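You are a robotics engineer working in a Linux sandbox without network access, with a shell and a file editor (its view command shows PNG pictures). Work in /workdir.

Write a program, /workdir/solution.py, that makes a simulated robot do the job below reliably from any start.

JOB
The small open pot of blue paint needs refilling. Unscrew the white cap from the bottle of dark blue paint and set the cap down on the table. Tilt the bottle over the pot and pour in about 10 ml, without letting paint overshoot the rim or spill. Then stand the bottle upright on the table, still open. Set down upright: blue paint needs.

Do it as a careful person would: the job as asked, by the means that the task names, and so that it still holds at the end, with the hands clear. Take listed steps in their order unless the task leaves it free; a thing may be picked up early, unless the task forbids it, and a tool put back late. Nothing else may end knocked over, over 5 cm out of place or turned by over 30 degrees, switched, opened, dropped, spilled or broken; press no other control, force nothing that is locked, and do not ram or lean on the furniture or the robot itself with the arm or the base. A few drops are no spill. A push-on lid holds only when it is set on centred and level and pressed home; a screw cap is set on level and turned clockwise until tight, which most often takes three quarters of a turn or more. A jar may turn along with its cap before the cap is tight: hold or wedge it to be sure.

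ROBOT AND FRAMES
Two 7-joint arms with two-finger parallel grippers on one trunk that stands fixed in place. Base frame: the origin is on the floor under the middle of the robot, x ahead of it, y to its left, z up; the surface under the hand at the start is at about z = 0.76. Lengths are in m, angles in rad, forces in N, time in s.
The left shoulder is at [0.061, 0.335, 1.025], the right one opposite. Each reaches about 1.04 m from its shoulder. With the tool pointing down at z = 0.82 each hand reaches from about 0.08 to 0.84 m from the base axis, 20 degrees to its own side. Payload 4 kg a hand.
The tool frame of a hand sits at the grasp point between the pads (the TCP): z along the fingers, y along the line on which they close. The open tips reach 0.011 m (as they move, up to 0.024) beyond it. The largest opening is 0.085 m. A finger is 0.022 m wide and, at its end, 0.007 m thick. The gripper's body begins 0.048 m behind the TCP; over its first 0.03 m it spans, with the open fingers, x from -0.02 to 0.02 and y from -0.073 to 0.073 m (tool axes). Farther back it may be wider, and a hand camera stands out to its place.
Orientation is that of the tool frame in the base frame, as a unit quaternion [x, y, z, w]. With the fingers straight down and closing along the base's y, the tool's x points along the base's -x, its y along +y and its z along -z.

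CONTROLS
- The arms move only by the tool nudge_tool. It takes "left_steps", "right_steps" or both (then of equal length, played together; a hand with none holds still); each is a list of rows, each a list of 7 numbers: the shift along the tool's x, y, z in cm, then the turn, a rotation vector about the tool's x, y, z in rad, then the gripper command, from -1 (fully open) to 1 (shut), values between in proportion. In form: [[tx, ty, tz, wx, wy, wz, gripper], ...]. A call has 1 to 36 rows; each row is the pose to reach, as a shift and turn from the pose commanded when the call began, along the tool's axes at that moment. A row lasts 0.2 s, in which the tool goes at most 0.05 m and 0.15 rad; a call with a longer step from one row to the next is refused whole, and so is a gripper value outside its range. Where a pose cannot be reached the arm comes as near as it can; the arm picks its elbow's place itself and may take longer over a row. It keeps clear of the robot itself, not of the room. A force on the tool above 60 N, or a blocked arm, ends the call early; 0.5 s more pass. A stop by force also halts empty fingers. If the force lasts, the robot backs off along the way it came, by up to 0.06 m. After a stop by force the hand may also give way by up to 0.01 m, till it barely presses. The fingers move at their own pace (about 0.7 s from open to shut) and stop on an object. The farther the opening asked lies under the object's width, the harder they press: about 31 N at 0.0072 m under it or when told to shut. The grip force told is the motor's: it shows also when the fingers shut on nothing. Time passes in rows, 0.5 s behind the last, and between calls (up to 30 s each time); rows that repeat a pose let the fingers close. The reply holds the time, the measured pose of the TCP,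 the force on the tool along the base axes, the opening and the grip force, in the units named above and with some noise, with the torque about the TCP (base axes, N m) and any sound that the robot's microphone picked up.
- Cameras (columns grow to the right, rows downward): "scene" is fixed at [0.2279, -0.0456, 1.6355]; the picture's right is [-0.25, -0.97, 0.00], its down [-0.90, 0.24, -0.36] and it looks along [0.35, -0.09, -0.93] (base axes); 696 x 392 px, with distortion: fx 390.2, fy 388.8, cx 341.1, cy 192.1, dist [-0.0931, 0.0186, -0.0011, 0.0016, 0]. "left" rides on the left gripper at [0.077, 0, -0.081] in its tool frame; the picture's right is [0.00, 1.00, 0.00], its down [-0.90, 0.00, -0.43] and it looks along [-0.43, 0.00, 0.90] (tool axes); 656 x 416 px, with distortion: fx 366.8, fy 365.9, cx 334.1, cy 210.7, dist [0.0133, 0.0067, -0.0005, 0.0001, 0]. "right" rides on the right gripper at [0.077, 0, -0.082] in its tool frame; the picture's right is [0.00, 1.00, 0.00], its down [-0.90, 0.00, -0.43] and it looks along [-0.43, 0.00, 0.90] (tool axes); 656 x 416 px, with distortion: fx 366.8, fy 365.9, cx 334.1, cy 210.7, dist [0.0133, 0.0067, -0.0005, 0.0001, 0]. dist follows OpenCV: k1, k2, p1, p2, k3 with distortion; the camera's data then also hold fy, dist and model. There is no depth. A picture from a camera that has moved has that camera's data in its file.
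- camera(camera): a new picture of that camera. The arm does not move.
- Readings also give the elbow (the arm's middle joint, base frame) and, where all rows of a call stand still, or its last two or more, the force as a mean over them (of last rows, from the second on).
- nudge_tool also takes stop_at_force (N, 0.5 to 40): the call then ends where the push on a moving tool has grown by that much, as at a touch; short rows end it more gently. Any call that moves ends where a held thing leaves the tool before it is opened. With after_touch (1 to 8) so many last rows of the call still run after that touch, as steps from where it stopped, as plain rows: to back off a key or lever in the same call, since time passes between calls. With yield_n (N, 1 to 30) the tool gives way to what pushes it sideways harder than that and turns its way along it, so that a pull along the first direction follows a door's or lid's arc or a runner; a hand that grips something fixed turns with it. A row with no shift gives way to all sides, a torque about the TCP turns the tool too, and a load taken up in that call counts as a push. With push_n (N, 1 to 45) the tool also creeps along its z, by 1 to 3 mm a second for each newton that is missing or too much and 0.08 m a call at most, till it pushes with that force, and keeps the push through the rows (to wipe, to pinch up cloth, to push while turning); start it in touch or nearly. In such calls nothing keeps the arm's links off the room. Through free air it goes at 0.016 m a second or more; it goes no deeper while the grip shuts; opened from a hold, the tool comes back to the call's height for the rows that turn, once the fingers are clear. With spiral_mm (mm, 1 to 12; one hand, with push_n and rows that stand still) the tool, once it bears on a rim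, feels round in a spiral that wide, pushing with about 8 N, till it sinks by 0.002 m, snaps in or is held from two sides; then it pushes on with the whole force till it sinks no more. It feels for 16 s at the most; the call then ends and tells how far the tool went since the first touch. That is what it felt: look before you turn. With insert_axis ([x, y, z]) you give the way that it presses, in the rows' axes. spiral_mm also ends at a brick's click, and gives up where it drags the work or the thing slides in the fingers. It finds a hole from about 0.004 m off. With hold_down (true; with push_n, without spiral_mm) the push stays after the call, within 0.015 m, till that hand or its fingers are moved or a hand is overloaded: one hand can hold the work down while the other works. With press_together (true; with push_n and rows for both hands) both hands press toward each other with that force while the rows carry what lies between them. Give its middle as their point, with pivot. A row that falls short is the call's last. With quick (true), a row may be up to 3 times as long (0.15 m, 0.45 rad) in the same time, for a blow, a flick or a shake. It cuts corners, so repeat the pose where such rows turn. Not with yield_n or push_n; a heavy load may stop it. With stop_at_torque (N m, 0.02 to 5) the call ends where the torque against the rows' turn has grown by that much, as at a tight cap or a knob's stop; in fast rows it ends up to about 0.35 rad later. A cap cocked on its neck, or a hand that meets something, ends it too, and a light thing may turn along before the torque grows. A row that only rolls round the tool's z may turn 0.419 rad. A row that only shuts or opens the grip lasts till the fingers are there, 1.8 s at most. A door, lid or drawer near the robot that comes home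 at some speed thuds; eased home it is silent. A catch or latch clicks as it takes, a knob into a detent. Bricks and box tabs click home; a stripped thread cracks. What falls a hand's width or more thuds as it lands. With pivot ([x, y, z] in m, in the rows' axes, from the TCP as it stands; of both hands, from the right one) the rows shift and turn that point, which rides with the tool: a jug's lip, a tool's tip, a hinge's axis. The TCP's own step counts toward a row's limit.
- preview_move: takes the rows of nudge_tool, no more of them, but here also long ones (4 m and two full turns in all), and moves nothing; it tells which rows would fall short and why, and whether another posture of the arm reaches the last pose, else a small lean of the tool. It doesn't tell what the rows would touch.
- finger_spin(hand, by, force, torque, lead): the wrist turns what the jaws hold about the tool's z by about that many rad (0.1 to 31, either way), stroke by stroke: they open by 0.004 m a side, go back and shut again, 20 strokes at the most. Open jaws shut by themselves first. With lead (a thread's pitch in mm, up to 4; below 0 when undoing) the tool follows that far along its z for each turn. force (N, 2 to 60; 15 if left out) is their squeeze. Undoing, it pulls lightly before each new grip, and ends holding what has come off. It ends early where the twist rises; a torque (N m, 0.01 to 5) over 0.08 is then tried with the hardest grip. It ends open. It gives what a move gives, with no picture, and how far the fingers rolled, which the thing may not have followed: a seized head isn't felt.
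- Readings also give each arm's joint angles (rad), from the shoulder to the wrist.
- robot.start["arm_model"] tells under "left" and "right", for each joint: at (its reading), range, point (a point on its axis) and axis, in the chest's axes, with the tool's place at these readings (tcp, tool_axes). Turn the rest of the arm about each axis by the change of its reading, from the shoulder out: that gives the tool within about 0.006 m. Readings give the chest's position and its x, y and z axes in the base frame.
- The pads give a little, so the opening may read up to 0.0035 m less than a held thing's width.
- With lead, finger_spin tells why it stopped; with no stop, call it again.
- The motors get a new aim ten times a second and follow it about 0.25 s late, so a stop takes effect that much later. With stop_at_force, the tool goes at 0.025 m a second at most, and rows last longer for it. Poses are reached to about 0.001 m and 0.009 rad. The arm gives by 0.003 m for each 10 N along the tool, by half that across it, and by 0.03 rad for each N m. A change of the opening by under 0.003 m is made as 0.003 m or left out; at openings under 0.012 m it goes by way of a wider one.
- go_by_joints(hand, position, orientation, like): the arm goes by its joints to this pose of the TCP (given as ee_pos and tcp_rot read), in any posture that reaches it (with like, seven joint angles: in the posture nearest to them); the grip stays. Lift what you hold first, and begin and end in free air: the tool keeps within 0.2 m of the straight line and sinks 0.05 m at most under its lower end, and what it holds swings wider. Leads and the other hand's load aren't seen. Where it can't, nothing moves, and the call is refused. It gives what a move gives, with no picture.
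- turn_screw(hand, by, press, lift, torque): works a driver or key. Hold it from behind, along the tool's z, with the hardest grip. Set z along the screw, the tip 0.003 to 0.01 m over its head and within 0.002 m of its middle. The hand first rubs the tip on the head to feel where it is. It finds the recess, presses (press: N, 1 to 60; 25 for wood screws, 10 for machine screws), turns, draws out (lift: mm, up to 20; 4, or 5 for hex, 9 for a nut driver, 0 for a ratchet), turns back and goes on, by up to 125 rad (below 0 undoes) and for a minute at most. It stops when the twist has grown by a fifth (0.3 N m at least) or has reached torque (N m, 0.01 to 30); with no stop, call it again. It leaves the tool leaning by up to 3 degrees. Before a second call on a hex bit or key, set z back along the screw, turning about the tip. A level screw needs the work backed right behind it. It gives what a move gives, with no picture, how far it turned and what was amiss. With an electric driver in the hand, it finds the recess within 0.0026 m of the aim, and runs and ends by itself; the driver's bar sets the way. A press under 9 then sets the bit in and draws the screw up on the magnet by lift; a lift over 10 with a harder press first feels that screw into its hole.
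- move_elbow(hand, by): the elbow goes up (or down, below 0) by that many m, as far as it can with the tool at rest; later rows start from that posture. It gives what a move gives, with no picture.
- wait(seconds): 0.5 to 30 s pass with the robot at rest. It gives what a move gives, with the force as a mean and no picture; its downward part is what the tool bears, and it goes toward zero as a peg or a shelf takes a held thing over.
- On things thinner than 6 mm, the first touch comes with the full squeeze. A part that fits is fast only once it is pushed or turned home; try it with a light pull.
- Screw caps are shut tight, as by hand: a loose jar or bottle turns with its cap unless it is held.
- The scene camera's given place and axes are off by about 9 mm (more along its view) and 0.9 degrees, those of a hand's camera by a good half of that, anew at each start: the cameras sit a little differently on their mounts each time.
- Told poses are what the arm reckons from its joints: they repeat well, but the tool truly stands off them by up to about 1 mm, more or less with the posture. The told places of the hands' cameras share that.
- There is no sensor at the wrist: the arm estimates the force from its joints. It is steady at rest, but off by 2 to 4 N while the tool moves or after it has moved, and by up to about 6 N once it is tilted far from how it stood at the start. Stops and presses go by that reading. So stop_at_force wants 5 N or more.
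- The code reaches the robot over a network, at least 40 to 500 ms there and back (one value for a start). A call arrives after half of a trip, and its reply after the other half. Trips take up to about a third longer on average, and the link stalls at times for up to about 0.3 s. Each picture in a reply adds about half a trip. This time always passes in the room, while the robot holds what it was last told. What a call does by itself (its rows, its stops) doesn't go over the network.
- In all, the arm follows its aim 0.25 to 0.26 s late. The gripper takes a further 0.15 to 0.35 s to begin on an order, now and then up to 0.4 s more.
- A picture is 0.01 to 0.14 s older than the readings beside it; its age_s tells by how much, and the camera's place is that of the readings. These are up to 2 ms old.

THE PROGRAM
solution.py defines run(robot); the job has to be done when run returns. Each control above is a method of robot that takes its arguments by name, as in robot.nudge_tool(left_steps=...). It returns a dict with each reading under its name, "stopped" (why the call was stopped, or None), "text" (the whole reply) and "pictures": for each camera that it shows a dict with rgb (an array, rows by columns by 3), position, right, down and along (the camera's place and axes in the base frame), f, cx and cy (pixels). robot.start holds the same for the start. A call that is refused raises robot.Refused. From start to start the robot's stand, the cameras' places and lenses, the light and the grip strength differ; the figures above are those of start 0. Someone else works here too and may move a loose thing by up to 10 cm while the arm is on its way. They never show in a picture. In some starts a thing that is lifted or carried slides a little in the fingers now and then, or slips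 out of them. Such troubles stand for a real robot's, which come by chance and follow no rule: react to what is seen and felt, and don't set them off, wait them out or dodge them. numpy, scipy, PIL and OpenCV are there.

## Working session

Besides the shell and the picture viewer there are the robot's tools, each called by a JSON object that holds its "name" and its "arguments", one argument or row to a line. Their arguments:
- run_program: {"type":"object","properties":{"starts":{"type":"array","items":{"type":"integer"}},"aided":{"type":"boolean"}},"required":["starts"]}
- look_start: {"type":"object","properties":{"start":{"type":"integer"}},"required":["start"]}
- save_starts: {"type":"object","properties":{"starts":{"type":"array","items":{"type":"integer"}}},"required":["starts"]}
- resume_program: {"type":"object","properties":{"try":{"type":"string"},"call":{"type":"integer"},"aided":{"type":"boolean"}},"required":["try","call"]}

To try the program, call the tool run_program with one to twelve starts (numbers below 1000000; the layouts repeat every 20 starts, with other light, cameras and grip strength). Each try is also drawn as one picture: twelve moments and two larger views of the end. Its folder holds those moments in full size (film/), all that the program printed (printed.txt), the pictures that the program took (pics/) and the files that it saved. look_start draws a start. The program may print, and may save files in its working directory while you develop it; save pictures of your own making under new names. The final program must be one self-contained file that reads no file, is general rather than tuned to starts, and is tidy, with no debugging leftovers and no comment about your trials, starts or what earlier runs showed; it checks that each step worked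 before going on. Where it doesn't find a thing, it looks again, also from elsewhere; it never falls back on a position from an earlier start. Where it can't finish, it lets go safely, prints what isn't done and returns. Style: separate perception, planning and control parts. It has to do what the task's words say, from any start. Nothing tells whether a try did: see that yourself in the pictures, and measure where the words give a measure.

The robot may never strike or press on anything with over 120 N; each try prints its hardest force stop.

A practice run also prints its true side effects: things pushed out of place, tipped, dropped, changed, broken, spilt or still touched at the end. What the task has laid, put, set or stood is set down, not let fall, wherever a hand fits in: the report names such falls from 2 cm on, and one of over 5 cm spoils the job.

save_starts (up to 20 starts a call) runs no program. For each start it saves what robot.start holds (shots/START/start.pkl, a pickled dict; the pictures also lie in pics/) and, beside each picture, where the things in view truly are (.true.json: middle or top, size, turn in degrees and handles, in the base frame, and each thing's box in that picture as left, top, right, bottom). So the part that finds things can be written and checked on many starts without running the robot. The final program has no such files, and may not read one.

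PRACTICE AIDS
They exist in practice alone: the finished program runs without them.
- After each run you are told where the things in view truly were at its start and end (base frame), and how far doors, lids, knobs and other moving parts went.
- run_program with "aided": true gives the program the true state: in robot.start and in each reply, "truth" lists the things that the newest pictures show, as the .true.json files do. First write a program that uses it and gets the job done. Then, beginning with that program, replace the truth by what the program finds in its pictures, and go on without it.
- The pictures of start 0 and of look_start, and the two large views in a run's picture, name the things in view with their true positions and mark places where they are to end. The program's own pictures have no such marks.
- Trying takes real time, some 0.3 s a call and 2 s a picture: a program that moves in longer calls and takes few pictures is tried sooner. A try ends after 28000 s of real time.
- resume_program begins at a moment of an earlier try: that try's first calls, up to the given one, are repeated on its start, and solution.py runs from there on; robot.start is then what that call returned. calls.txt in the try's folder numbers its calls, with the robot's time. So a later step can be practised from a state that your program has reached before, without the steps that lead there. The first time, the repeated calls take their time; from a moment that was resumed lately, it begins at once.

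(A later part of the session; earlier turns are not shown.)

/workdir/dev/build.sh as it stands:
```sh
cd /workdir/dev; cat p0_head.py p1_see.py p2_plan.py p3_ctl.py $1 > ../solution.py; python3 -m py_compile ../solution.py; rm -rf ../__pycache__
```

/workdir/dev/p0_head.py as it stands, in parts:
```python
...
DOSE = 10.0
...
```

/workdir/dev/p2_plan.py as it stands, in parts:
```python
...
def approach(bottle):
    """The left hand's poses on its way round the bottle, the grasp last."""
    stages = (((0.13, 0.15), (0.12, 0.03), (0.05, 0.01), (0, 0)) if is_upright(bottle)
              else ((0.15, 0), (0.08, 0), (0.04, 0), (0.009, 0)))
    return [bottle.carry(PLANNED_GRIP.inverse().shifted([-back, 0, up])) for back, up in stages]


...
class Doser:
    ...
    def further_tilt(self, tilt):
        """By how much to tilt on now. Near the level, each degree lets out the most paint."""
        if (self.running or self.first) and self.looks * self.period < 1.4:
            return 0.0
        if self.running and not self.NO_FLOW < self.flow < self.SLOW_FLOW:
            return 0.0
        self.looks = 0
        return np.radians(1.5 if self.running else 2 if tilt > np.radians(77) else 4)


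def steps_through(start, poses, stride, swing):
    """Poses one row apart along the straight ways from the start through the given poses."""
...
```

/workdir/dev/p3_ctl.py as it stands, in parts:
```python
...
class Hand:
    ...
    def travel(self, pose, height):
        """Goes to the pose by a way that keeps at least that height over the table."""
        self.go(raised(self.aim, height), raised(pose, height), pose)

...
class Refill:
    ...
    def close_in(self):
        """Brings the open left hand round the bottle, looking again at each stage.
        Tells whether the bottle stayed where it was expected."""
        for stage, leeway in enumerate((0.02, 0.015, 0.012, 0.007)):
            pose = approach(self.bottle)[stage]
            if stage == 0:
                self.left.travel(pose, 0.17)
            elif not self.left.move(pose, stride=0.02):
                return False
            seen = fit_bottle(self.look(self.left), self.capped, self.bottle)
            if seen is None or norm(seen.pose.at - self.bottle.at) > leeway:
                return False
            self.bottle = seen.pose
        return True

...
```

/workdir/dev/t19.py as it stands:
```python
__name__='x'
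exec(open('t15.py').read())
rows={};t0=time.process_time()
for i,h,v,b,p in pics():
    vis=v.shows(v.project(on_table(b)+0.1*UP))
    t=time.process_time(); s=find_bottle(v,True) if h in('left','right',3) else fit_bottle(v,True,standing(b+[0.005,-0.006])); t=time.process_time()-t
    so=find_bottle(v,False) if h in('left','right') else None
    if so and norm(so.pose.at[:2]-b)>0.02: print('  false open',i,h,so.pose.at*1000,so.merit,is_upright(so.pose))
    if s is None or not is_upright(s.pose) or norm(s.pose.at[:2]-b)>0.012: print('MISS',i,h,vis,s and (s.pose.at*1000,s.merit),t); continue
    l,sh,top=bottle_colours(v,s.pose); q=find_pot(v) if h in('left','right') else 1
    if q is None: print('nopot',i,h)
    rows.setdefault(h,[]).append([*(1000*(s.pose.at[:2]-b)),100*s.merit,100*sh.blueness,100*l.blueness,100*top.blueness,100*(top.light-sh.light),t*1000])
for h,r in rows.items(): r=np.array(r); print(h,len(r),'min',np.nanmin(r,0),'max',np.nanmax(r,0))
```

```bash
cd /workdir/dev; cat devwrap.py; echo ------; cat ids.py; echo ------; cat inject.py; echo -----; cat sum.sh; cat g.sh; cat mo.py
```

```text
# ---- development logging
import pickle as _pk, functools as _ft
np.set_printoptions(precision=1, suppress=True, linewidth=200)
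import builtins as _bi
def print(*a, **k):
    with open('log.txt', 'a') as f: _bi.print(*a, file=f)
    if a and str(a[0]).startswith(('Not done', 'Done', '!!')): _bi.print(*a)
class _Proxy:
    def __init__(s, r):
        s.r = r; s.start = r.start; s.Refused = r.Refused; s.n = 0; s.last = dict(r.start); s.tr = {}
        s.truth(r.start)
    def truth(s, rep):
        for t in rep.get('truth', []):
            if 'centre' not in t: continue
            k = t['name']
            if 'bottle cap' in k and t['centre'][0] > s.tr.get('x0', 9) + 0.25: continue
            if k == 'blue paint pot': s.tr.setdefault('x0', t['centre'][0])
            if k not in ('blue paint pot', 'blue paint bottle', 'paint bottle cap'): continue
            v = (tuple(t['centre']), t.get('tilt'))
            if s.tr.get(k) != v: print('      TRUE', k, *v); s.tr[k] = v
    def __getattr__(s, name):
        def call(**kw):
            rep = getattr(s.r, name)(**kw); s.n += 1
            if name == 'camera':
                _pk.dump((rep['pictures'][kw['camera']], {k: v for k, v in {**s.last, **rep}.items() if k != 'pictures'}), open('c%03d.pkl' % s.n, 'wb'))
                print('#%d cam %s' % (s.n, kw['camera']))
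            elif name == 'preview_move': print('#%d preview %s' % (s.n, rep['text'][:150]))
            else:
                s.last.update(rep); h = kw.get('hand') or ('right' if 'right_steps' in kw else 'left')
                print('#%d %s %s n=%d t=%.1f' % (s.n, name[:6], h, len(kw.get(h + '_steps', [])), rep['clock']), np.array(rep[h + '_ee_pos']) * 1000, 'w=%.1f' % (1000 * rep[h + '_width']), 'F', rep[h + '_force'], 'q', ' '.join('%.2f' % q for q in rep[h + '_joint angles']), (rep['stopped'] or '')[:110], [(k, v) for k, v in rep.items() if any(w in k for w in ('sound', 'heard', 'roll', 'stroke', 'short'))] or '')
            s.truth(rep)
            return rep
        return call
def _fmt(v):
    if isinstance(v, Pose): return '%s z%s' % (1000 * v.at, (100 * v.axes[:, 2]).round())
    if isinstance(v, np.ndarray): return str(v * 1000)
    if isinstance(v, (tuple, list)): return '(' + ', '.join(map(_fmt, v)) + ')'
    return '%.4f' % v if isinstance(v, float) else str(v)
def _spy(f):
    @_ft.wraps(f)
    def g(*a, **k):
        out = f(*a, **k); print('   ', f.__name__, _fmt(out)); return out
    return g
for _n in 'measure_mount_error find_bottle fit_bottle wears_cap find_pot find_loose_cap measure_grip rank_cap_places'.split():
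    if _n in globals(): globals()[_n] = _spy(globals()[_n])
def _step(f):
    def g(s, *a, **k):
        print('==', f.__name__)
        try: out = f(s, *a, **k)
        except Exception as e:
            print('   raised', f.__name__, repr(e)); raise
        if f.__name__ == 'dose': print('!! dose %.2f' % s.poured)
        return out
    return g
for _n in 'survey take_bottle remove_cap twist_cap_off let_paint_run pick_up_cap place_cap watch_pot dose lower_bottle release_bottle abandon_bottle leave_bottle search'.split():
    if hasattr(Refill, _n): setattr(Refill, _n, _step(getattr(Refill, _n)))
_note = Doser.note
def note(s, c, a):
    _note(s, c, a); print('    GAUGE tilt %.1f poured %.2f est %.2f flow %.2f T %.2f' % (np.degrees(_job.tilt), a, s.amount, s.flow, s.period))
Doser.note = note
_init = Refill.__init__
def init(s, r):
    global _job; _job = s; _init(s, r)
Refill.__init__ = init
_run = run
def run(robot): _run(_Proxy(robot))
------
_IDS = {(0.449, 0.099, 1.04): 0, (0.485, 0.246, 1.056): 1, (0.44, 0.131, 1.073): 2, (0.433, 0.156, 1.059): 3, (0.441, 0.131, 1.091): 4, (0.431, 0.16, 1.127): 5, (0.449, 0.1, 1.052): 6, (0.505, 0.199, 1.024): 7, (0.508, 0.194, 1.02): 8, (0.436, 0.145, 1.1): 9, (0.435, 0.149, 1.099): 10, (0.514, 0.176, 1.02): 11, (0.422, 0.183, 1.12): 12, (0.442, 0.131, 1.082): 13, (0.54, 0.281, 1.021): 14, (0.408, 0.212, 1.118): 15, (0.427, 0.17, 1.127): 16, (0.434, 0.15, 1.127): 17, (0.413, 0.203, 1.124): 18, (0.429, 0.165, 1.077): 19}
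------

# ---- injected troubles (practice only)
_PLAN = {0: ('capdrop', 0.0), 1: ('capdrop', 0.6), 2: ('caplow',), 3: ('botdrop', 0), 4: ('bottle', 0.0, 0.1), 5: ('bottle', -0.08, -0.03),
         6: ('pot', 0, -0.1), 7: ('pot', -0.02, 0.075), 8: ('potlate', 0.06, -0.06), 9: ('bottle', 0.02, -0.085), 10: ('botdrop', 8), 11: ('bottle', 0.095, 0.0),
         12: ('pot', -0.09, 0), 13: ('pot', 0.09, 0.02), 14: ('potlate', -0.05, -0.05), 15: ('capdrop', 0.3), 16: ('botlast',), 17: ('bottle', -0.06, 0.07)}
_what = [None]
def _shove(job, xy, by, h, radius, back=True):
    r = job.right; home, op = r.aim, r.opening
    r.opening = FULL_OPENING
    print('== INJECT move', xy, by)
    az = np.pi
    r.travel(from_above(xy, h + 0.05, az), max(0.16, h + 0.05)); r.go(from_above(xy, h, az), stride=0.015)
    r.set_opening(0); r.go(from_above(xy, h + 0.012, az), from_above(xy + by, h + 0.012, az), stride=0.008)
    r.go(from_above(xy + by, h + 0.0005, az), stride=0.003); r.set_opening(FULL_OPENING)
    r.go(from_above(xy + by, max(0.16, h + 0.05), az)); r.opening = op; r.travel(home, 0.16)
    print('== INJECT end')
def _drop(hand):
    print('== INJECT drop')
    hand.readings.update(hand.robot.nudge_tool(**{hand.side + '_steps': [[0, 0, 0, 0, 0, 0, -1 if hand.side == 'left' else -0.1]] * 3}))
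    hand.readings.update(hand.robot.nudge_tool(**{hand.side + '_steps': [[0, 0, 0, 0, 0, 0, 1]]}))
    _what[0] = ('none',)
    hand.check_hold()
_survey = Refill.survey
def survey(s):
    _what[0] = w = _PLAN.get(_IDS.get(tuple(round(x, 3) for x in s.robot.start['left_ee_pos'])), ('none',))
    print('!! inject', w)
    _survey(s)
    if w[0] == 'bottle': _shove(s, np.round(s.bottle.at[:2] + 0.01, 2) * 0 + s.bottle.at[:2], np.array(w[1:]), CAP_SEAT + CAP_HOLD - 0.004, CAP_RADIUS)
    if w[0] == 'pot': _shove(s, s.pot, np.array(w[1:]), 0.026, POT_RADIUS)
Refill.survey = survey
_bring = Refill.bring_bottle_over_pot
def bring(s):
    w = _what[0]
    if w[0] == 'potlate':
        _what[0] = ('none',); _shove(s, s.pot, np.array(w[1:]), 0.026, POT_RADIUS)
    if w[0] == 'botdrop':
        path = carry_path(s.held_bottle(), rank_pourings(s.pot)[0].bottle_pose(DRY_TILT), s.grip, s.pot)
        s.stands = False; s.left.go(*path[:w[1] + 1], stride=0.015); _drop(s.left)
    _bring(s)
Refill.bring_bottle_over_pot = bring
_travel = Hand.travel
def travel(h, pose, height):
    w = _what[0]
    if w and w[0] == 'capdrop' and h.held_radius == CAP_RADIUS:
        h.go(h.aim.toward(pose, w[1])); _drop(h)
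    _travel(h, pose, height)
Hand.travel = travel
_feel = Hand.feel_down
def feel(h, z):
    w = _what[0]
    if w[0] == 'caplow' and h.side == 'right': h.go(h.aim.shifted(0.02 * UP)); _drop(h)
    if w[0] == 'botlast' and h.side == 'left': h.go(h.aim.shifted(0.01 * UP)); _drop(h)
    _feel(h, z)
Hand.feel_down = feel
-----
for d in "$@"; do echo "$d: $(grep -c 'raised' $d/log.txt) raised; $(grep '^==' $d/log.txt | cut -c4-9 | tr '\n' ' ' | sed 's/survey search take_b remove set_ca place_ watch_ dose lower_ leave_ releas search/NORMAL/') $(awk '/GAUGE/{if(!on && ($5>0.55||$5<-0.55)) on=$3; t=$3; a=$7; f=$9; T=$11} END{print "onset",on,"cut",t,a,"flow",f,"T",T}' $d/log.txt) $(grep '^!!\|^Not\|^Done' $d/log.txt | tr '\n' ' ')"; done
for d in "$@"; do echo "=== $d"; awk '/^#.* t=/{match($0,/t=[0-9.]+/); t=substr($0,RSTART+2,RLENGTH-2)} /GAUGE/{printf "%s:%s(%s) ", $3,$5,t} /Not done/{print}' $d/log.txt | sed 's/\.0:/:/g'; echo; done
import pickle,cv2,numpy as np,sys
d=sys.argv[1]; names=sys.argv[2].split(','); cols=int(sys.argv[3]) if len(sys.argv)>3 else 2
sc=float(sys.argv[4]) if len(sys.argv)>4 else 1
crop=[int(v) for v in sys.argv[5].split(',')] if len(sys.argv)>5 else None
ims=[]
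for n in names:
    try: im=pickle.load(open(f'{d}/{n}.pkl','rb'))[0]['rgb'][:,:,::-1]
    except FileNotFoundError: im=cv2.imread(f'{d}/pics/{n}.png')
    im=cv2.resize(im,(656,416))
    if crop: im=im[crop[1]:crop[3],crop[0]:crop[2]]
    im=cv2.resize(im,None,fx=sc,fy=sc,interpolation=cv2.INTER_CUBIC if sc>1 else cv2.INTER_AREA)
    cv2.putText(im,n,(4,16),0,0.55,(0,255,255),1); ims.append(im)
while len(ims)%cols: ims.append(ims[0]*0)
cv2.imwrite('/workdir/pics/z.png',np.vstack([np.hstack(ims[i:i+cols]) for i in range(0,len(ims),cols)]))
```

```bash
cd /workdir/dev; sed -i 's/r.travel(from_above(xy, h + 0.05, az), max(0.16, h + 0.05)); r.go/r.travel(from_above(xy, h + 0.035, az), max(0.14, h + 0.035)); r.go/; s/r.go(from_above(xy + by, max(0.16, h + 0.05), az)); r.opening = op; r.travel(home, 0.16)/r.move(from_above(xy + by, max(0.14, h + 0.03), az)); r.opening = op; r.move(raised(r.aim.toward(home, 0.3), 0.15)); r.travel(home, 0.14)/' inject.py; sed -i "s/4: ('bottle', 0.0, 0.1)/4: ('bottle', 0.0, 0.07)/; s/11: ('bottle', 0.095, 0.0)/11: ('bottle', 0.06, 0.0)/" inject.py; grep -n "_shove" -A8 inject.py | head -12; sh build.sh "devwrap.py ids.py inject.py"; cd /workdir; python3 dev/t19.py 2>&1 | tail -8
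```

```text
7:def _shove(job, xy, by, h, radius, back=True):
8-    r = job.right; home, op = r.aim, r.opening
9-    r.opening = FULL_OPENING
10-    print('== INJECT move', xy, by)
11-    az = np.pi
12-    r.travel(from_above(xy, h + 0.035, az), max(0.14, h + 0.035)); r.go(from_above(xy, h, az), stride=0.015)
13-    r.set_opening(0); r.go(from_above(xy, h + 0.012, az), from_above(xy + by, h + 0.012, az), stride=0.008)
14-    r.go(from_above(xy + by, h + 0.0005, az), stride=0.003); r.set_opening(FULL_OPENING)
15-    r.move(from_above(xy + by, max(0.14, h + 0.03), az)); r.opening = op; r.move(raised(r.aim.toward(home, 0.3), 0.15)); r.travel(home, 0.14)
--
28:    if w[0] == 'bottle': _shove(s, np.round(s.bottle.at[:2] + 0.01, 2) * 0 + s.bottle.at[:2], np.array(w[1:]), CAP_SEAT + CAP_HOLD - 0.004, CAP_RADIUS)
29:    if w[0] == 'pot': _shove(s, s.pot, np.array(w[1:]), 0.026, POT_RADIUS)
Traceback (most recent call last):
  File "/workdir/dev/t19.py", line 2, in <module>
    exec(open('t15.py').read())
         ~~~~^^^^^^^^^^
FileNotFoundError: [Errno 2] No such file or directory: 't15.py'
```

```bash
cd /workdir/dev; timeout 550 python3 t19.py 2>&1 | tail -12
```

```text
MISS 2 right False None 0.4603778700000003
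MISS 6 right False None 0.8042987200000056
nopot 14 left
MISS 17 right False None 0.5484397299999983
MISS 18 right False None 0.9385207099999917
left 20 min [ -4.4  -2.4  94.7  76.1  30.   51.4  54.2 376. ] max [  1.2   4.2 100.   87.5  43.7  57.2  84.  900.5]
right 16 min [ -6.6  -8.9  96.1  81.9  41.   53.2  59.3 515.3] max [  2.    1.1 100.   87.5  45.   56.8  71.7 742.7]
3 18 min [ -3.6   0.7  97.3  71.   25.3  42.1  39.  597.2] max [  3.2   4.9  99.2  77.7  28.3  54.5  90.3 815.4]
5 18 min [ -2.4   0.2  97.3  67.9  21.6  34.   21.4 193.7] max [  2.7   4.   99.6  74.6  25.9  38.2  29.4 252.8]
7 18 min [ -1.6  -0.9  91.9  71.5  21.3  39.3  22.1 218.2] max [  2.1   2.9  97.7  77.5  25.4  46.   26.7 261.4]
9 18 min [ -1.9  -1.6  78.4  73.3  23.2  43.8  20.5 199.7] max [  1.6   2.5  90.3  82.   25.7  54.   89.7 295.6]
```

{"name": "run_program", "arguments": {
  "starts": [0,3,4,8,10,11],
  "aided": true
}}

```text
start 0: the program ran to its end; ended at 275 s after 131 calls; force stops 0; side effects: none; picture: runs/018_start0/film.png
truly, at the start (base frame, m): blue paint bottle middle [0.49, 0.0, 0.81], turned -90.0 degrees; blue paint pot middle [0.49, -0.15, 0.774], turned -90.0 degrees; craft table top [0.72, -0.15, 0.76], turned -90.0 degrees; paint bottle cap middle [0.49, 0.0, 0.856], turned -90.0 degrees; small mixing cup middle [0.645, 0.195, 0.78], turned -90.0 degrees; bare oval cement stone middle [0.65, 0.31, 0.769], turned -102.0 degrees; pink pot lid middle [0.75, 0.185, 0.784], turned -90.0 degrees; left table drawer middle [0.519, 0.23, 0.659], slid to 0.0 (shut 0.0, open 0.32); paint bottle cap middle [0.815, 0.075, 0.856], turned -78.0 degrees; pink paint pot middle [0.75, 0.185, 0.773], turned -90.0 degrees; wooden stirring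 stick middle [0.703, 0.27, 0.761], turned -94.0 degrees; teal pot lid middle [0.765, 0.26, 0.784], turned -90.0 degrees; white paint bottle middle [0.815, 0.075, 0.81], turned -78.0 degrees; teal paint pot middle [0.765, 0.26, 0.773], turned -90.0 degrees
truly, at the end (base frame, m): blue paint bottle middle [0.489, 0.001, 0.81], turned -74.0 degrees; blue paint pot middle [0.49, -0.15, 0.774], turned -90.0 degrees; craft table top [0.72, -0.15, 0.76], turned -90.0 degrees; paint bottle cap middle [0.402, -0.095, 0.767], turned 113.0 degrees; small mixing cup middle [0.645, 0.195, 0.78], turned -90.0 degrees; slate blue oval stone middle [0.728, -0.17, 0.77], turned -87.0 degrees; turntable plate middle [0.68, -0.42, 0.788], turned to -0.0 degrees (shut 0.0, open 360.0); bare oval cement stone middle [0.65, 0.31, 0.769], turned -102.0 degrees; left table drawer middle [0.519, 0.23, 0.659], slid to 0.0 (shut 0.0, open 0.32); painting turntable middle [0.68, -0.42, 0.77], turned -90.0 degrees; pink pot lid middle [0.75, 0.185, 0.784], turned -90.0 degrees; wooden stirring stick middle [0.703, 0.27, 0.761], turned -94.0 degrees; cotton swab middle [0.741, -0.335, 0.762], turned -100.0 degrees; pink paint pot middle [0.75, 0.185, 0.773], turned -90.0 degrees; paper towel middle [0.738, -0.138, 0.76], its own corners [[0.607, 0.01, 0.76], [0.589, -0.269, 0.76], [0.869, -0.287, 0.76], [0.887, -0.007, 0.76]], 100% lying open; cotton swab middle [0.763, -0.335, 0.762], turned -93.0 degrees
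truly, parts that move: left table drawer slides from 0 (shut) to 320 (open) mm: 0 at the start, 0 to 0 on the way, 0 at the end; turntable plate turns from 0 (shut) to 360 (open) degrees: -0 at the start, -0 to -0 on the way, -0 at the end; right table drawer slides from 0 (shut) to 320 (open) mm: 0 at the start, 0 to 0 on the way, 0 at the end
!! inject ('capdrop', 0.0)
!! dose 11.24
Done: 11.2 ml poured.

start 3: the program ran to its end; ended at 239 s after 197 calls; force stops 0; side effects: none; picture: runs/018_start3/film.png
truly, at the start (base frame, m): blue paint bottle middle [0.49, 0.0, 0.81], turned -90.0 degrees; blue paint pot middle [0.49, -0.15, 0.774], turned -90.0 degrees; craft table top [0.72, -0.15, 0.76], turned -90.0 degrees; paint bottle cap middle [0.49, 0.0, 0.856], turned -90.0 degrees; small mixing cup middle [0.645, 0.195, 0.78], turned -90.0 degrees; bare oval cement stone middle [0.65, 0.31, 0.769], turned -102.0 degrees; wooden stirring stick middle [0.703, 0.27, 0.761], turned -94.0 degrees; pink pot lid middle [0.75, 0.185, 0.784], turned -90.0 degrees; pink paint pot middle [0.75, 0.185, 0.773], turned -90.0 degrees; paint bottle cap middle [0.815, 0.075, 0.856], turned -78.0 degrees; teal pot lid middle [0.765, 0.26, 0.784], turned -90.0 degrees; rough round cement cast middle [0.655, 0.41, 0.77], turned -60.0 degrees
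truly, at the end (base frame, m): blue paint bottle middle [0.489, 0.0, 0.81], turned -90.0 degrees; blue paint pot middle [0.49, -0.15, 0.774], turned -90.0 degrees; craft table top [0.72, -0.15, 0.76], turned -90.0 degrees; paint bottle cap middle [0.416, -0.105, 0.767], turned -90.0 degrees; small mixing cup middle [0.645, 0.195, 0.78], turned -90.0 degrees; slate blue oval stone middle [0.728, -0.17, 0.77], turned -87.0 degrees; turntable plate middle [0.68, -0.42, 0.788], turned to -0.0 degrees (shut 0.0, open 360.0); bare oval cement stone middle [0.65, 0.31, 0.769], turned -102.0 degrees; painting turntable middle [0.68, -0.42, 0.77], turned -90.0 degrees; pink pot lid middle [0.75, 0.185, 0.784], turned -90.0 degrees; cotton swab middle [0.741, -0.335, 0.762], turned -100.0 degrees; paper towel middle [0.738, -0.138, 0.76], its own corners [[0.607, 0.01, 0.76], [0.589, -0.269, 0.76], [0.869, -0.287, 0.76], [0.887, -0.007, 0.76]], 100% lying open; wooden stirring stick middle [0.703, 0.27, 0.761], turned -94.0 degrees; pink paint pot middle [0.75, 0.185, 0.773], turned -90.0 degrees; cotton swab middle [0.763, -0.335, 0.762], turned -93.0 degrees; paint bottle cap middle [0.815, 0.075, 0.856], turned -78.0 degrees
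truly, parts that move: turntable plate turns from 0 (shut) to 360 (open) degrees: -0 at the start, -0 to -0 on the way, -0 at the end
!! inject ('botdrop', 0)
!! dose 0.37
!! dose 10.22
Done: 10.2 ml poured.

start 4: the program ran to its end; ended at 189 s after 162 calls; force stops 0; side effects: none; picture: runs/018_start4/film.png
truly, at the start (base frame, m): blue paint bottle middle [0.59, 0.05, 0.81], turned -90.0 degrees; blue paint pot middle [0.59, -0.1, 0.774], turned -90.0 degrees; craft table top [0.82, -0.1, 0.76], turned -90.0 degrees; paint bottle cap middle [0.59, 0.05, 0.856], turned -90.0 degrees; turntable plate middle [0.78, -0.37, 0.788], turned to -0.0 degrees (shut 0.0, open 360.0); painting turntable middle [0.78, -0.37, 0.77], turned -90.0 degrees
truly, at the end (base frame, m): blue paint bottle middle [0.569, 0.102, 0.81], turned -91.0 degrees; blue paint pot middle [0.59, -0.1, 0.774], turned -90.0 degrees; craft table top [0.82, -0.1, 0.76], turned -90.0 degrees; small mixing cup middle [0.745, 0.245, 0.78], turned -90.0 degrees; paint bottle cap middle [0.511, -0.014, 0.767], turned -90.0 degrees; bare oval cement stone middle [0.75, 0.36, 0.769], turned -102.0 degrees; turntable plate middle [0.78, -0.37, 0.788], turned to -0.0 degrees (shut 0.0, open 360.0); slate blue oval stone middle [0.828, -0.12, 0.77], turned -87.0 degrees; painting turntable middle [0.78, -0.37, 0.77], turned -90.0 degrees; wooden stirring stick middle [0.803, 0.32, 0.761], turned -94.0 degrees; cotton swab middle [0.841, -0.285, 0.762], turned -100.0 degrees; pink pot lid middle [0.85, 0.235, 0.784], turned -90.0 degrees; paper towel middle [0.838, -0.088, 0.76], its own corners [[0.707, 0.06, 0.76], [0.689, -0.219, 0.76], [0.969, -0.237, 0.76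], [0.987, 0.043, 0.76]], 100% lying open; pink paint pot middle [0.85, 0.235, 0.773], turned -90.0 degrees; cotton swab middle [0.863, -0.285, 0.762], turned -93.0 degrees; teal pot lid middle [0.865, 0.31, 0.784], turned -90.0 degrees
truly, parts that move: turntable plate turns from 0 (shut) to 360 (open) degrees: -0 at the start, -0 to -0 on the way, -0 at the end; left table drawer slides from 0 (shut) to 320 (open) mm: 0 at the start, 0 to 0 on the way, 0 at the end
!! inject ('bottle', 0.0, 0.07)
!! dose 10.19
Done: 10.2 ml poured.

start 8: the program ran to its end; ended at 227 s after 159 calls; force stops 0; side effects: pot blue was pushed out of place; picture: runs/018_start8/film.png
truly, at the start (base frame, m): blue paint bottle middle [0.54, 0.05, 0.81], turned -90.0 degrees; blue paint pot middle [0.54, -0.1, 0.774], turned -90.0 degrees; craft table top [0.77, -0.1, 0.76], turned -90.0 degrees; paint bottle cap middle [0.54, 0.05, 0.856], turned -90.0 degrees; small mixing cup middle [0.695, 0.245, 0.78], turned -90.0 degrees; bare oval cement stone middle [0.7, 0.36, 0.769], turned -102.0 degrees; pink pot lid middle [0.8, 0.235, 0.784], turned -90.0 degrees; wooden stirring stick middle [0.753, 0.32, 0.761], turned -94.0 degrees; pink paint pot middle [0.8, 0.235, 0.773], turned -90.0 degrees; paint bottle cap middle [0.865, 0.125, 0.856], turned -78.0 degrees; teal pot lid middle [0.815, 0.31, 0.784], turned -90.0 degrees; teal paint pot middle [0.815, 0.31, 0.773], turned -90.0 degrees; rough round cement cast middle [0.705, 0.46, 0.77], turned -60.0 degrees; white paint bottle middle [0.865, 0.125, 0.81], turned -78.0 degrees; yellow pot lid middle [0.825, 0.385, 0.784], turned -90.0 degrees; yellow paint pot middle [0.825, 0.385, 0.773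], turned -90.0 degrees
truly, at the end (base frame, m): blue paint bottle middle [0.541, 0.05, 0.81], turned -90.0 degrees; blue paint pot middle [0.601, -0.158, 0.774], turned -90.0 degrees; craft table top [0.77, -0.1, 0.76], turned -90.0 degrees; turntable plate middle [0.73, -0.37, 0.788], turned to -0.0 degrees (shut 0.0, open 360.0); small mixing cup middle [0.695, 0.245, 0.78], turned -90.0 degrees; painting turntable middle [0.73, -0.37, 0.77], turned -90.0 degrees; cotton swab middle [0.791, -0.285, 0.762], turned -100.0 degrees; slate blue oval stone middle [0.778, -0.12, 0.77], turned -87.0 degrees; cotton swab middle [0.813, -0.285, 0.762], turned -93.0 degrees; paint bottle cap middle [0.445, -0.039, 0.767], turned -90.0 degrees; cotton swab middle [0.835, -0.285, 0.762], turned -86.0 degrees; paper towel middle [0.788, -0.088, 0.76], its own corners [[0.657, 0.06, 0.76], [0.639, -0.219, 0.76], [0.919, -0.237, 0.76], [0.937, 0.043, 0.76]], 100% lying open; bare oval cement stone middle [0.7, 0.36, 0.769], turned -102.0 degrees; pink pot lid middle [0.8, 0.235, 0.784], turned -90.0 degrees; pink and white dotting tool middle [0.853, -0.156, 0.766], turned 4.0 degrees; wooden stirring stick middle [0.753, 0.32, 0.761], turned -94.0 degrees
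truly, parts that move: turntable plate turns from 0 (shut) to 360 (open) degrees: -0 at the start, -0 to -0 on the way, -0 at the end
!! inject ('potlate', 0.06, -0.06)
!! dose 0.00
!! dose 9.76
Done: 9.8 ml poured.

start 10: the program ran to its end; ended at 118 s after 46 calls; force stops 0; side effects: paint blue tipped; something was spilt; picture: runs/018_start10/film.png
truly, at the start (base frame, m): blue paint bottle middle [0.59, 0.05, 0.81], turned -90.0 degrees; blue paint pot middle [0.59, -0.1, 0.774], turned -90.0 degrees; craft table top [0.82, -0.1, 0.76], turned -90.0 degrees; paint bottle cap middle [0.59, 0.05, 0.856], turned -90.0 degrees
truly, at the end (base frame, m): blue paint bottle middle [0.641, -0.068, 0.777], turned -176.0 degrees; blue paint pot middle [0.589, -0.102, 0.774], turned -92.0 degrees; craft table top [0.82, -0.1, 0.76], turned -90.0 degrees; paint bottle cap middle [0.495, -0.04, 0.767], turned -89.0 degrees; small mixing cup middle [0.745, 0.245, 0.78], turned -90.0 degrees
truly, parts that move: left table drawer slides from 0 (shut) to 320 (open) mm: 0 at the start, 0 to 0 on the way, 0 at the end; turntable plate turns from 0 (shut) to 360 (open) degrees: -0 at the start, -0 to -0 on the way, -0 at the end
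!! inject ('botdrop', 8)
Not done: 0.0 ml are poured, not 10; the bottle doesn't stand upright; the bottle is out of reach

start 11: the program ran to its end; ended at 173 s after 164 calls; force stops 0; side effects: none; picture: runs/018_start11/film.png
truly, at the start (base frame, m): blue paint bottle middle [0.54, 0.05, 0.81], turned -90.0 degrees; blue paint pot middle [0.54, -0.1, 0.774], turned -90.0 degrees; craft table top [0.77, -0.1, 0.76], turned -90.0 degrees; paint bottle cap middle [0.54, 0.05, 0.856], turned -90.0 degrees; small mixing cup middle [0.695, 0.245, 0.78], turned -90.0 degrees; bare oval cement stone middle [0.7, 0.36, 0.769], turned -102.0 degrees; pink pot lid middle [0.8, 0.235, 0.784], turned -90.0 degrees; wooden stirring stick middle [0.753, 0.32, 0.761], turned -94.0 degrees; pink paint pot middle [0.8, 0.235, 0.773], turned -90.0 degrees; paint bottle cap middle [0.865, 0.125, 0.856], turned -78.0 degrees; teal pot lid middle [0.815, 0.31, 0.784], turned -90.0 degrees; teal paint pot middle [0.815, 0.31, 0.773], turned -90.0 degrees; white paint bottle middle [0.865, 0.125, 0.81], turned -78.0 degrees; rough round cement cast middle [0.705, 0.46, 0.77], turned -60.0 degrees; yellow pot lid middle [0.825, 0.385, 0.784], turned -90.0 degrees; paint palette middle [0.818, -0.028, 0.767], turned -96.0 degrees
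truly, at the end (base frame, m): blue paint bottle middle [0.601, 0.04, 0.81], turned -94.0 degrees; blue paint pot middle [0.54, -0.1, 0.774], turned -90.0 degrees; craft table top [0.77, -0.1, 0.76], turned -90.0 degrees; small mixing cup middle [0.695, 0.245, 0.78], turned -90.0 degrees; paint bottle cap middle [0.474, 0.005, 0.767], turned -91.0 degrees; pink pot lid middle [0.8, 0.235, 0.784], turned -90.0 degrees; pink paint pot middle [0.8, 0.235, 0.773], turned -90.0 degrees; bare oval cement stone middle [0.7, 0.36, 0.769], turned -102.0 degrees; paint bottle cap middle [0.865, 0.125, 0.856], turned -78.0 degrees; wooden stirring stick middle [0.753, 0.32, 0.761], turned -94.0 degrees; slate blue oval stone middle [0.778, -0.12, 0.77], turned -87.0 degrees; turntable plate middle [0.73, -0.37, 0.788], turned to -0.0 degrees (shut 0.0, open 360.0); painting turntable middle [0.73, -0.37, 0.77], turned -90.0 degrees; white paint bottle middle [0.865, 0.125, 0.81], turned -78.0 degrees; teal pot lid middle [0.815, 0.31, 0.784], turned -90.0 degrees; cotton swab middle [0.791, -0.285, 0.762], turned -100.0 degrees
truly, parts that move: turntable plate turns from 0 (shut) to 360 (open) degrees: -0 at the start, -0 to -0 on the way, -0 at the end
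!! inject ('bottle', 0.06, 0.0)
!! dose 10.00
Done: 10.0 ml poured.
```

```bash
cd /workdir/runs; ls -d 018*; sh ../dev/sum.sh 018_start*; sh ../dev/g.sh 018_start0 018_start3
```

```text
018_start0
018_start10
018_start11
018_start3
018_start4
018_start8
018_start0: 1 raised; survey search take_b remove twist_ place_ INJECT twist_ place_ watch_ dose let_pa lower_ leave_ releas search  onset 96.0 cut 97.5 8.91 flow 0.87 T 0.67 !! inject ('capdrop', 0.0) !! dose 11.24 Done: 11.2 ml poured. 
018_start10: 1 raised; survey search take_b remove twist_ place_ watch_ INJECT abando releas search take_b  onset  cut   flow  T  !! inject ('botdrop', 8) Not done: 0.0 ml are poured, not 10; the bottle doesn't stand upright; the bottle is out of reach 
018_start11: 0 raised; survey search INJECT INJECT take_b releas search remove twist_ place_ watch_ dose let_pa lower_ leave_ releas search  onset 93.6 cut 95.1 8.44 flow 0.79 T 0.20 !! inject ('bottle', 0.06, 0.0) !! dose 10.00 Done: 10.0 ml poured. 
018_start3: 0 raised; survey search take_b remove twist_ place_ watch_ INJECT dose let_pa lower_ releas take_b watch_ dose let_pa lower_ leave_ releas search  onset 78.0 cut 95.0 8.32 flow 0.96 T 0.50 !! inject ('botdrop', 0) !! dose 0.37 !! dose 10.22 Done: 10.2 ml poured. 
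018_start4: 0 raised; survey search INJECT INJECT take_b releas search remove twist_ lower_ place_ watch_ dose let_pa lower_ leave_ releas search  onset 92.0 cut 98.0 8.39 flow 0.71 T 0.30 !! inject ('bottle', 0.0, 0.07) !! dose 10.19 Done: 10.2 ml poured. 
018_start8: 0 raised; survey search take_b remove twist_ place_ watch_ INJECT INJECT dose lower_ watch_ dose let_pa lower_ leave_ releas search  onset 92.0 cut 98.0 7.70 flow 1.16 T 0.50 !! inject ('potlate', 0.06, -0.06) !! dose 0.00 !! dose 9.76 Done: 9.8 ml poured. 
=== 018_start0
50:-0.05(186.2) 54:0.01(188.9) 58:0.02(191.7) 62:0.01(194.4) 66:-0.03(197.4) 70:0.05(200.4) 74:0.05(203.2) 78:0.06(206.0) 80:0.12(209.0) 82:0.04(211.8) 84:0.09(214.5) 86:0.09(217.3) 88:0.08(220.2) 90:0.03(223.0) 92:0.09(225.8) 94:-0.17(228.6) 96:3.42(231.6) 96:4.60(231.6) 96:5.31(231.6) 96:6.00(231.6) 96:6.73(231.6) 96:7.26(231.6) 96:7.51(231.6) 97.5:8.91(237.2) 
=== 018_start3
50:-0.02(96.3) 50:0.40(149.7) 50:0.35(149.7) 50:0.42(149.7) 54:0.36(152.7) 54:0.30(152.7) 54:0.36(152.7) 58:0.34(155.8) 58:0.30(155.8) 58:0.44(155.8) 62:0.34(159.1) 62:0.35(159.1) 62:0.45(159.1) 66:0.48(162.2) 66:0.40(162.2) 66:0.49(162.2) 70:0.47(165.4) 70:0.40(165.4) 70:0.41(165.4) 74:0.49(168.6) 74:0.42(168.6) 74:0.53(168.6) 78:0.55(172.0) 78:0.49(172.0) 78:0.56(172.0) 80:0.51(175.2) 80:0.46(175.2) 80:0.43(175.2) 82:0.45(178.5) 82:0.43(178.5) 82:0.57(178.5) 84:0.52(181.7) 84:0.45(181.7) 84:0.46(181.7) 86:0.53(184.9) 86:0.53(184.9) 86:0.37(184.9) 88:0.44(188.1) 88:0.40(188.1) 88:0.52(188.1) 90:0.47(191.3) 90:0.45(191.3) 90:0.43(191.3) 92:-0.39(194.5) 92:0.18(194.5) 92:0.85(194.5) 92:1.37(194.5) 92:1.83(194.5) 92:2.14(194.5) 92:2.41(194.5) 92:2.78(194.5) 93.5:3.85(199.3) 93.5:4.27(199.3) 93.5:4.67(199.3) 93.5:5.03(199.3) 93.5:5.40(199.3) 93.5:5.77(199.3) 93.5:6.08(199.3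) 93.5:6.32(199.3) 95:7.36(204.0) 95:7.76(204.0) 95:8.32(204.0) 
```

View /workdir/runs/018_start10/film.png

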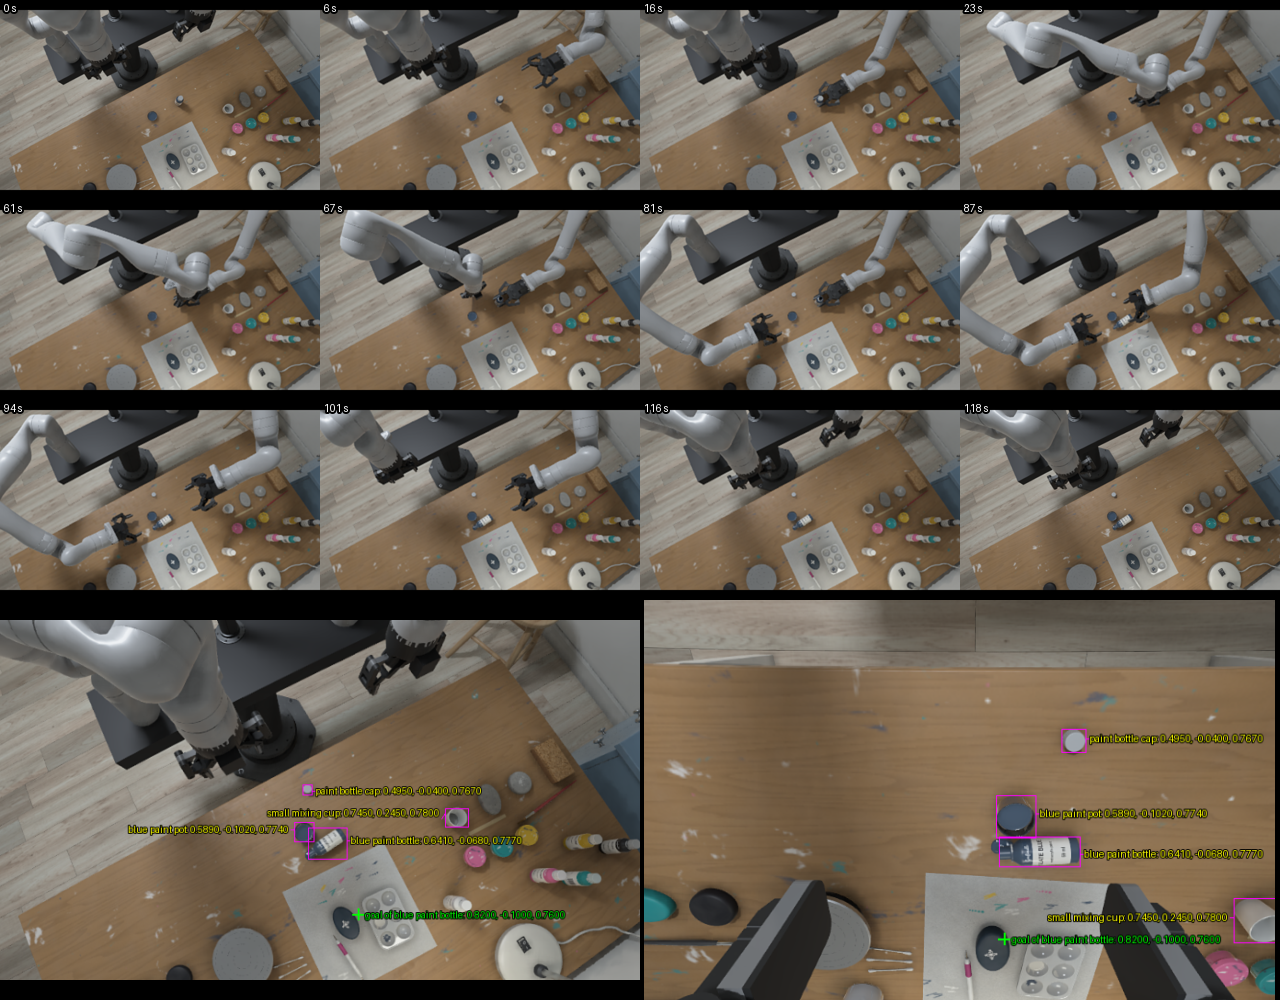

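```bash
cd /workdir/runs; sed -n '/INJECT drop/,$p' 018_start10/log.txt | cut -c1-260
```

```text
== INJECT drop
#33 nudge_ left n=3 t=87.2 [611.2 -27.4 838.5] w=84.8 F [-1.0, -1.7, 1.6] q 0.01 1.06 -0.40 1.27 -0.69 0.89 2.22  
      TRUE blue paint bottle (0.641, -0.068, 0.777) 90
      TRUE blue paint pot (0.589, -0.102, 0.774) 0
#34 nudge_ left n=1 t=89.4 [611.1 -27.4 838.5] w=0.0 F [-0.9, -1.9, 1.7] q 0.01 1.06 -0.40 1.27 -0.69 0.89 2.22  
== abandon_bottle
== release_bottle
#35 nudge_ left n=8 t=91.9 [622.4  64.  950.8] w=0.0 F [-2.3, -2.6, 0.0] q -0.13 0.89 -0.37 1.22 -0.64 1.17 2.13  
#36 nudge_ left n=1 t=93.9 [622.4  63.7 950.5] w=85.2 F [-2.4, -2.3, 0.0] q -0.13 0.89 -0.37 1.21 -0.64 1.17 2.13  
#37 nudge_ right n=19 t=98.5 [ 360.  -259.4 1040.6] w=85.2 F [1.8, -0.2, -1.0] q -0.78 0.09 -1.07 1.84 0.08 1.26 2.82  
== search
#38 cam left
    wears_cap True
    fit_bottle None
    fit_bottle None
    fit_bottle None
    fit_bottle None
    fit_bottle None
    wears_cap False
    fit_bottle None
    wears_cap False
    fit_bottle None
    fit_bottle None
    fit_bottle None
    fit_bottle None
    find_bottle None
#39 cam right
    fit_bottle None
    fit_bottle None
    fit_bottle None
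    fit_bottle None
    wears_cap False
    fit_bottle None
    fit_bottle None
    wears_cap False
    fit_bottle None
    wears_cap True
    fit_bottle None
    fit_bottle None
    fit_bottle None
    fit_bottle None
    fit_bottle None
    fit_bottle None
    fit_bottle None
    wears_cap False
    fit_bottle None
    find_bottle None
#40 nudge_ left n=13 t=106.2 [ 461.1  160.9 1091.2] w=85.2 F [-0.7, 0.6, 1.3] q 0.10 0.33 -0.42 1.35 0.13 1.50 2.63  
#41 cam left
    fit_bottle None
    fit_bottle None
    fit_bottle None
    fit_bottle None
    fit_bottle None
    fit_bottle None
    wears_cap False
    fit_bottle ([653.3 -59.6 777.4] z[-84. -54.   0.], 0.7983)
    fit_bottle None
    fit_bottle None
    fit_bottle None
    wears_cap False
    fit_bottle None
    fit_bottle None
    wears_cap False
    fit_bottle ([643.1 -20.6 777.4] z[-15. -99.   0.], 0.7811)
    fit_bottle None
    fit_bottle None
    fit_bottle None
    fit_bottle None
    find_bottle None
#42 nudge_ right n=7 t=111.3 [ 459.9 -158.8 1089.6] w=85.2 F [1.4, -1.4, -0.5] q -0.21 0.45 -0.99 1.34 0.38 1.54 2.40  
#43 cam right
    fit_bottle None
    fit_bottle None
    fit_bottle None
    fit_bottle None
    wears_cap False
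    fit_bottle None
    wears_cap False
    fit_bottle ([655.8 -79.6 777.4] z[-96. -28.   0.], 0.7768)
    wears_cap False
    fit_bottle ([655.7 -79.4 777.4] z[-96. -28.   0.], 0.7725)
    fit_bottle None
    fit_bottle None
    fit_bottle None
    fit_bottle None
    fit_bottle None
    fit_bottle None
    fit_bottle None
    fit_bottle None
    fit_bottle None
    fit_bottle None
    fit_bottle None
    fit_bottle None
    fit_bottle None
    wears_cap False
    fit_bottle None
    wears_cap False
    fit_bottle None
    wears_cap False
    fit_bottle None
    fit_bottle None
    wears_cap False
    fit_bottle ([636.3 -16.7 777.4] z[   6. -100.    0.], 0.9742)
    fit_bottle None
    fit_bottle None
    fit_bottle None
    find_bottle ([636.3 -16.7 777.4] z[   6. -100.    0.], 0.9742)
== take_bottle
#44 preview left hand would fall short: row 1, 2 (row 1: joint 4 at its end (1 is at the shoulder); short by 0.031 m and 0.157 rad; another posture of the arm rea
   raised take_bottle Trouble('the bottle is out of reach')
#45 nudge_ right n=1 t=116.9 [ 459.7 -159.1 1089.7] w=85.2 F [1.5, -1.4, -0.6] q -0.21 0.45 -0.99 1.35 0.38 1.54 2.40  
#46 nudge_ right n=1 t=117.9 [ 459.7 -159.1 1089.7] w=85.2 F [1.4, -1.4, -0.5] q -0.21 0.45 -0.99 1.35 0.38 1.54 2.40  
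Not done: 0.0 ml are poured, not 10; the bottle doesn't stand upright; the bottle is out of reach
```

```bash
cd /workdir/runs; sed -n '/INJECT drop/,/watch_pot/p' 018_start3/log.txt | cut -c1-200 | head -70
```

```text
== INJECT drop
#33 nudge_ left n=3 t=85.5 [490.6   1.3 835.5] w=85.1 F [-0.3, -3.8, 1.0] q -0.54 1.48 -0.95 1.82 -0.89 0.53 2.65  
      TRUE blue paint bottle (0.49, 0.0, 0.81) 0
#34 nudge_ left n=1 t=87.2 [490.6   1.4 835.5] w=33.7 F [-0.4, -3.4, 0.9] q -0.54 1.48 -0.95 1.82 -0.89 0.53 2.65  
      TRUE blue paint bottle (0.49, -0.001, 0.81) 0
#35 preview every row is in reach
#36 nudge_ left n=13 t=91.1 [ 526.6 -117.2  834.7] w=33.7 F [-1.1, -1.3, -0.5] q 0.30 0.96 -0.38 1.29 -0.37 0.81 2.01  
      TRUE blue paint bottle (0.54, -0.105, 0.816) 50
== dose
#37 wait left n=0 t=92.4 [ 526.3 -117.   834.3] w=33.7 F [-1.1, -1.6, -0.4] q 0.30 0.96 -0.38 1.29 -0.37 0.81 2.01  
#38 wait left n=0 t=93.7 [ 526.3 -117.1  834.4] w=33.7 F [-1.0, -1.3, -0.4] q 0.30 0.96 -0.38 1.29 -0.37 0.81 2.01  
#39 cam right
#40 cam right
#41 cam right
#42 wait left n=0 t=96.3 [ 526.4 -117.   834.4] w=33.7 F [-1.0, -1.4, -0.4] q 0.30 0.96 -0.38 1.29 -0.37 0.81 2.01  
== let_paint_run
#43 cam right
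    GAUGE tilt 50.0 poured -0.02 est -0.02 flow 0.00 T 0.43
#44 cam left
    measure_grip [-75.1  -0.4  13.5] z[ 99.   0. -16.]
#45 nudge_ left n=1 t=98.9 [ 507.8 -132.4  853.5] w=33.7 F [-1.7, -2.4, 0.3] q 0.33 0.92 -0.39 1.31 -0.38 0.81 1.97  
      TRUE blue paint bottle (0.521, -0.12, 0.835) 49
#46 wait left n=0 t=102.7 [ 508.3 -132.1  853.6] w=33.7 F [-1.3, -2.5, 0.2] q 0.33 0.92 -0.39 1.31 -0.38 0.81 1.97  
      TRUE blue paint bottle (0.522, -0.12, 0.835) 49
#47 wait left n=0 t=104.0 [ 508.3 -132.1  853.6] w=33.7 F [-1.7, -2.4, 0.3] q 0.33 0.92 -0.39 1.31 -0.38 0.81 1.97  
#48 wait left n=0 t=105.3 [ 508.3 -132.1  853.6] w=33.7 F [-1.2, -2.2, 0.3] q 0.33 0.92 -0.39 1.31 -0.38 0.81 1.97  
#49 cam right
#50 cam right
#51 cam right
#52 wait left n=0 t=108.0 [ 508.3 -132.1  853.6] w=33.7 F [-1.3, -2.4, 0.3] q 0.33 0.92 -0.39 1.31 -0.38 0.81 1.97  
!! dose 0.37
== lower_bottle
#53 preview every row is in reach
#54 nudge_ left n=13 t=111.7 [490.8   2.1 867.6] w=33.7 F [-0.4, -3.1, 0.7] q -0.55 1.41 -0.95 1.85 -0.95 0.56 2.65  
      TRUE blue paint bottle (0.49, 0.0, 0.842) 1
#55 cam left
    measure_grip [-75.5  -1.2  13. ] z[ 99.   0. -15.]
#56 nudge_ left n=4 t=114.1 [490.8   2.2 848.5] w=33.7 F [-0.6, -2.8, 0.8] q -0.54 1.45 -0.94 1.83 -0.94 0.56 2.67  
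      TRUE blue paint bottle (0.49, 0.0, 0.823) 1
#57 nudge_ left n=17 t=117.5 [490.3   1.9 835.6] w=33.7 F [-0.5, -3.2, 2.7] q -0.54 1.48 -0.93 1.82 -0.92 0.56 2.69 stopped in row 13 (left hand): the force on the tool changed by as much as was asked
      TRUE blue paint bottle (0.489, 0.0, 0.81) 1
#58 wait left n=0 t=118.8 [490.2   1.9 835.6] w=33.7 F [-0.3, -3.4, 2.4] q -0.54 1.48 -0.93 1.82 -0.92 0.56 2.69  
#59 cam left
    measure_grip [-75.3  -0.9  13.4] z[ 99.   0. -15.]
== release_bottle
#60 nudge_ left n=1 t=121.9 [490.2   1.9 835.6] w=84.7 F [-0.4, -3.2, 2.4] q -0.54 1.48 -0.93 1.82 -0.92 0.56 2.69  
      TRUE blue paint bottle (0.489, -0.001, 0.81) 0
#61 nudge_ left n=10 t=124.7 [489.8 121.1 950. ] w=84.7 F [-1.6, -4.1, 0.8] q -0.77 1.14 -0.88 1.86 -0.82 0.88 2.42  
#62 nudge_ left n=1 t=125.6 [489.9 120.9 949.7] w=84.7 F [-1.6, -3.9, 0.7] q -0.77 1.14 -0.88 1.86 -0.82 0.88 2.42  
== take_bottle
#63 preview every row is in reach
#64 nudge_ left n=3 t=127.3 [490.5 131.3 954.7] w=84.7 F [-0.8, -3.1, 0.8] q -0.78 1.11 -0.88 1.85 -0.80 0.91 2.39  
#65 cam left
    wears_cap False
    fit_bottle ([489.8   1.9 760. ] z[  0.   0. 100.], 1.0000)
#66 nudge_ left n=7 t=130.1 [489.9 122.2 834.6] w=84.7 F [-1.5, -4.5, 1.3] q -0.73 1.38 -0.78 1.79 -0.74 0.82 2.57  
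#67 cam left
    wears_cap False
    fit_bottle ([490.1   1.6 760. ] z[  0.   0. 100.], 1.0000)
#68 nudge_ left n=4 t=132.3 [490.4  52.1 814.9] w=84.7 F [-0.9, -2.6, 1.7] q -0.61 1.47 -0.85 1.80 -0.82 0.66 2.64  
#69 cam left
    wears_cap False
    fit_bottle ([490.4   0.2 760. ] z[  0.   0. 100.], 0.9957)
#70 nudge_ left n=3 t=134.2 [490.8   0.1 805. ] w=84.7 F [-0.9, -4.6, 2.5] q -0.53 1.54 -0.92 1.78 -0.87 0.54 2.69  
#71 cam left
    wears_cap False
    fit_bottle ([491.   -0.1 760. ] z[  0.   0. 100.], 0.9437)
#72 nudge_ left n=1 t=136.6 [490.3   0.5 805. ] w=34.1 F [-1.1, -4.6, 2.5] q -0.53 1.54 -0.92 1.78 -0.87 0.54 2.69  
      TRUE blue paint bottle (0.49, -0.001, 0.81) 0
== watch_pot
```

```bash
cd /workdir/dev; python3 - <<'EOF'
import re
p=open('p2_plan.py').read()
old='''        self.looks = 0
        return np.radians(1.5 if self.running else 2 if tilt > np.radians(77) else 4)
'''
new='''        self.looks = 0
        if self.running:
            return np.radians(np.interp(DOSE - self.STILL_TO_COME - self.amount, [1.2, 3.2], [0.7, 1.5]))
        return np.radians(2 if tilt > np.radians(77) else 4)
'''
assert old in p; p=p.replace(old,new)
old='else ((0.15, 0), (0.08, 0), (0.04, 0), (0.009, 0)))'
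new='else ((0.11, 0), (0.07, 0), (0.04, 0), (0.009, 0)))'
assert old in p; p=p.replace(old,new)
open('p2_plan.py','w').write(p)
p=open('p3_ctl.py').read()
old='self.left.travel(pose, 0.17)'
new='self.left.travel(pose, 0.17 if self.stands else 0.125)'
assert old in p; p=p.replace(old,new)
open('p3_ctl.py','w').write(p)
EOF
sh build.sh "devwrap.py ids.py inject.py"; grep -n "would fall short" ../runs/018_start10/calls.txt | head; tail -5 ../runs/018_start10/calls.txt | cut -c1-400
```

```text
42 111.3 s nudge_tool
43 111.6 s camera
44 115.9 s preview_move
45 116.9 s nudge_tool
46 117.9 s nudge_tool
```

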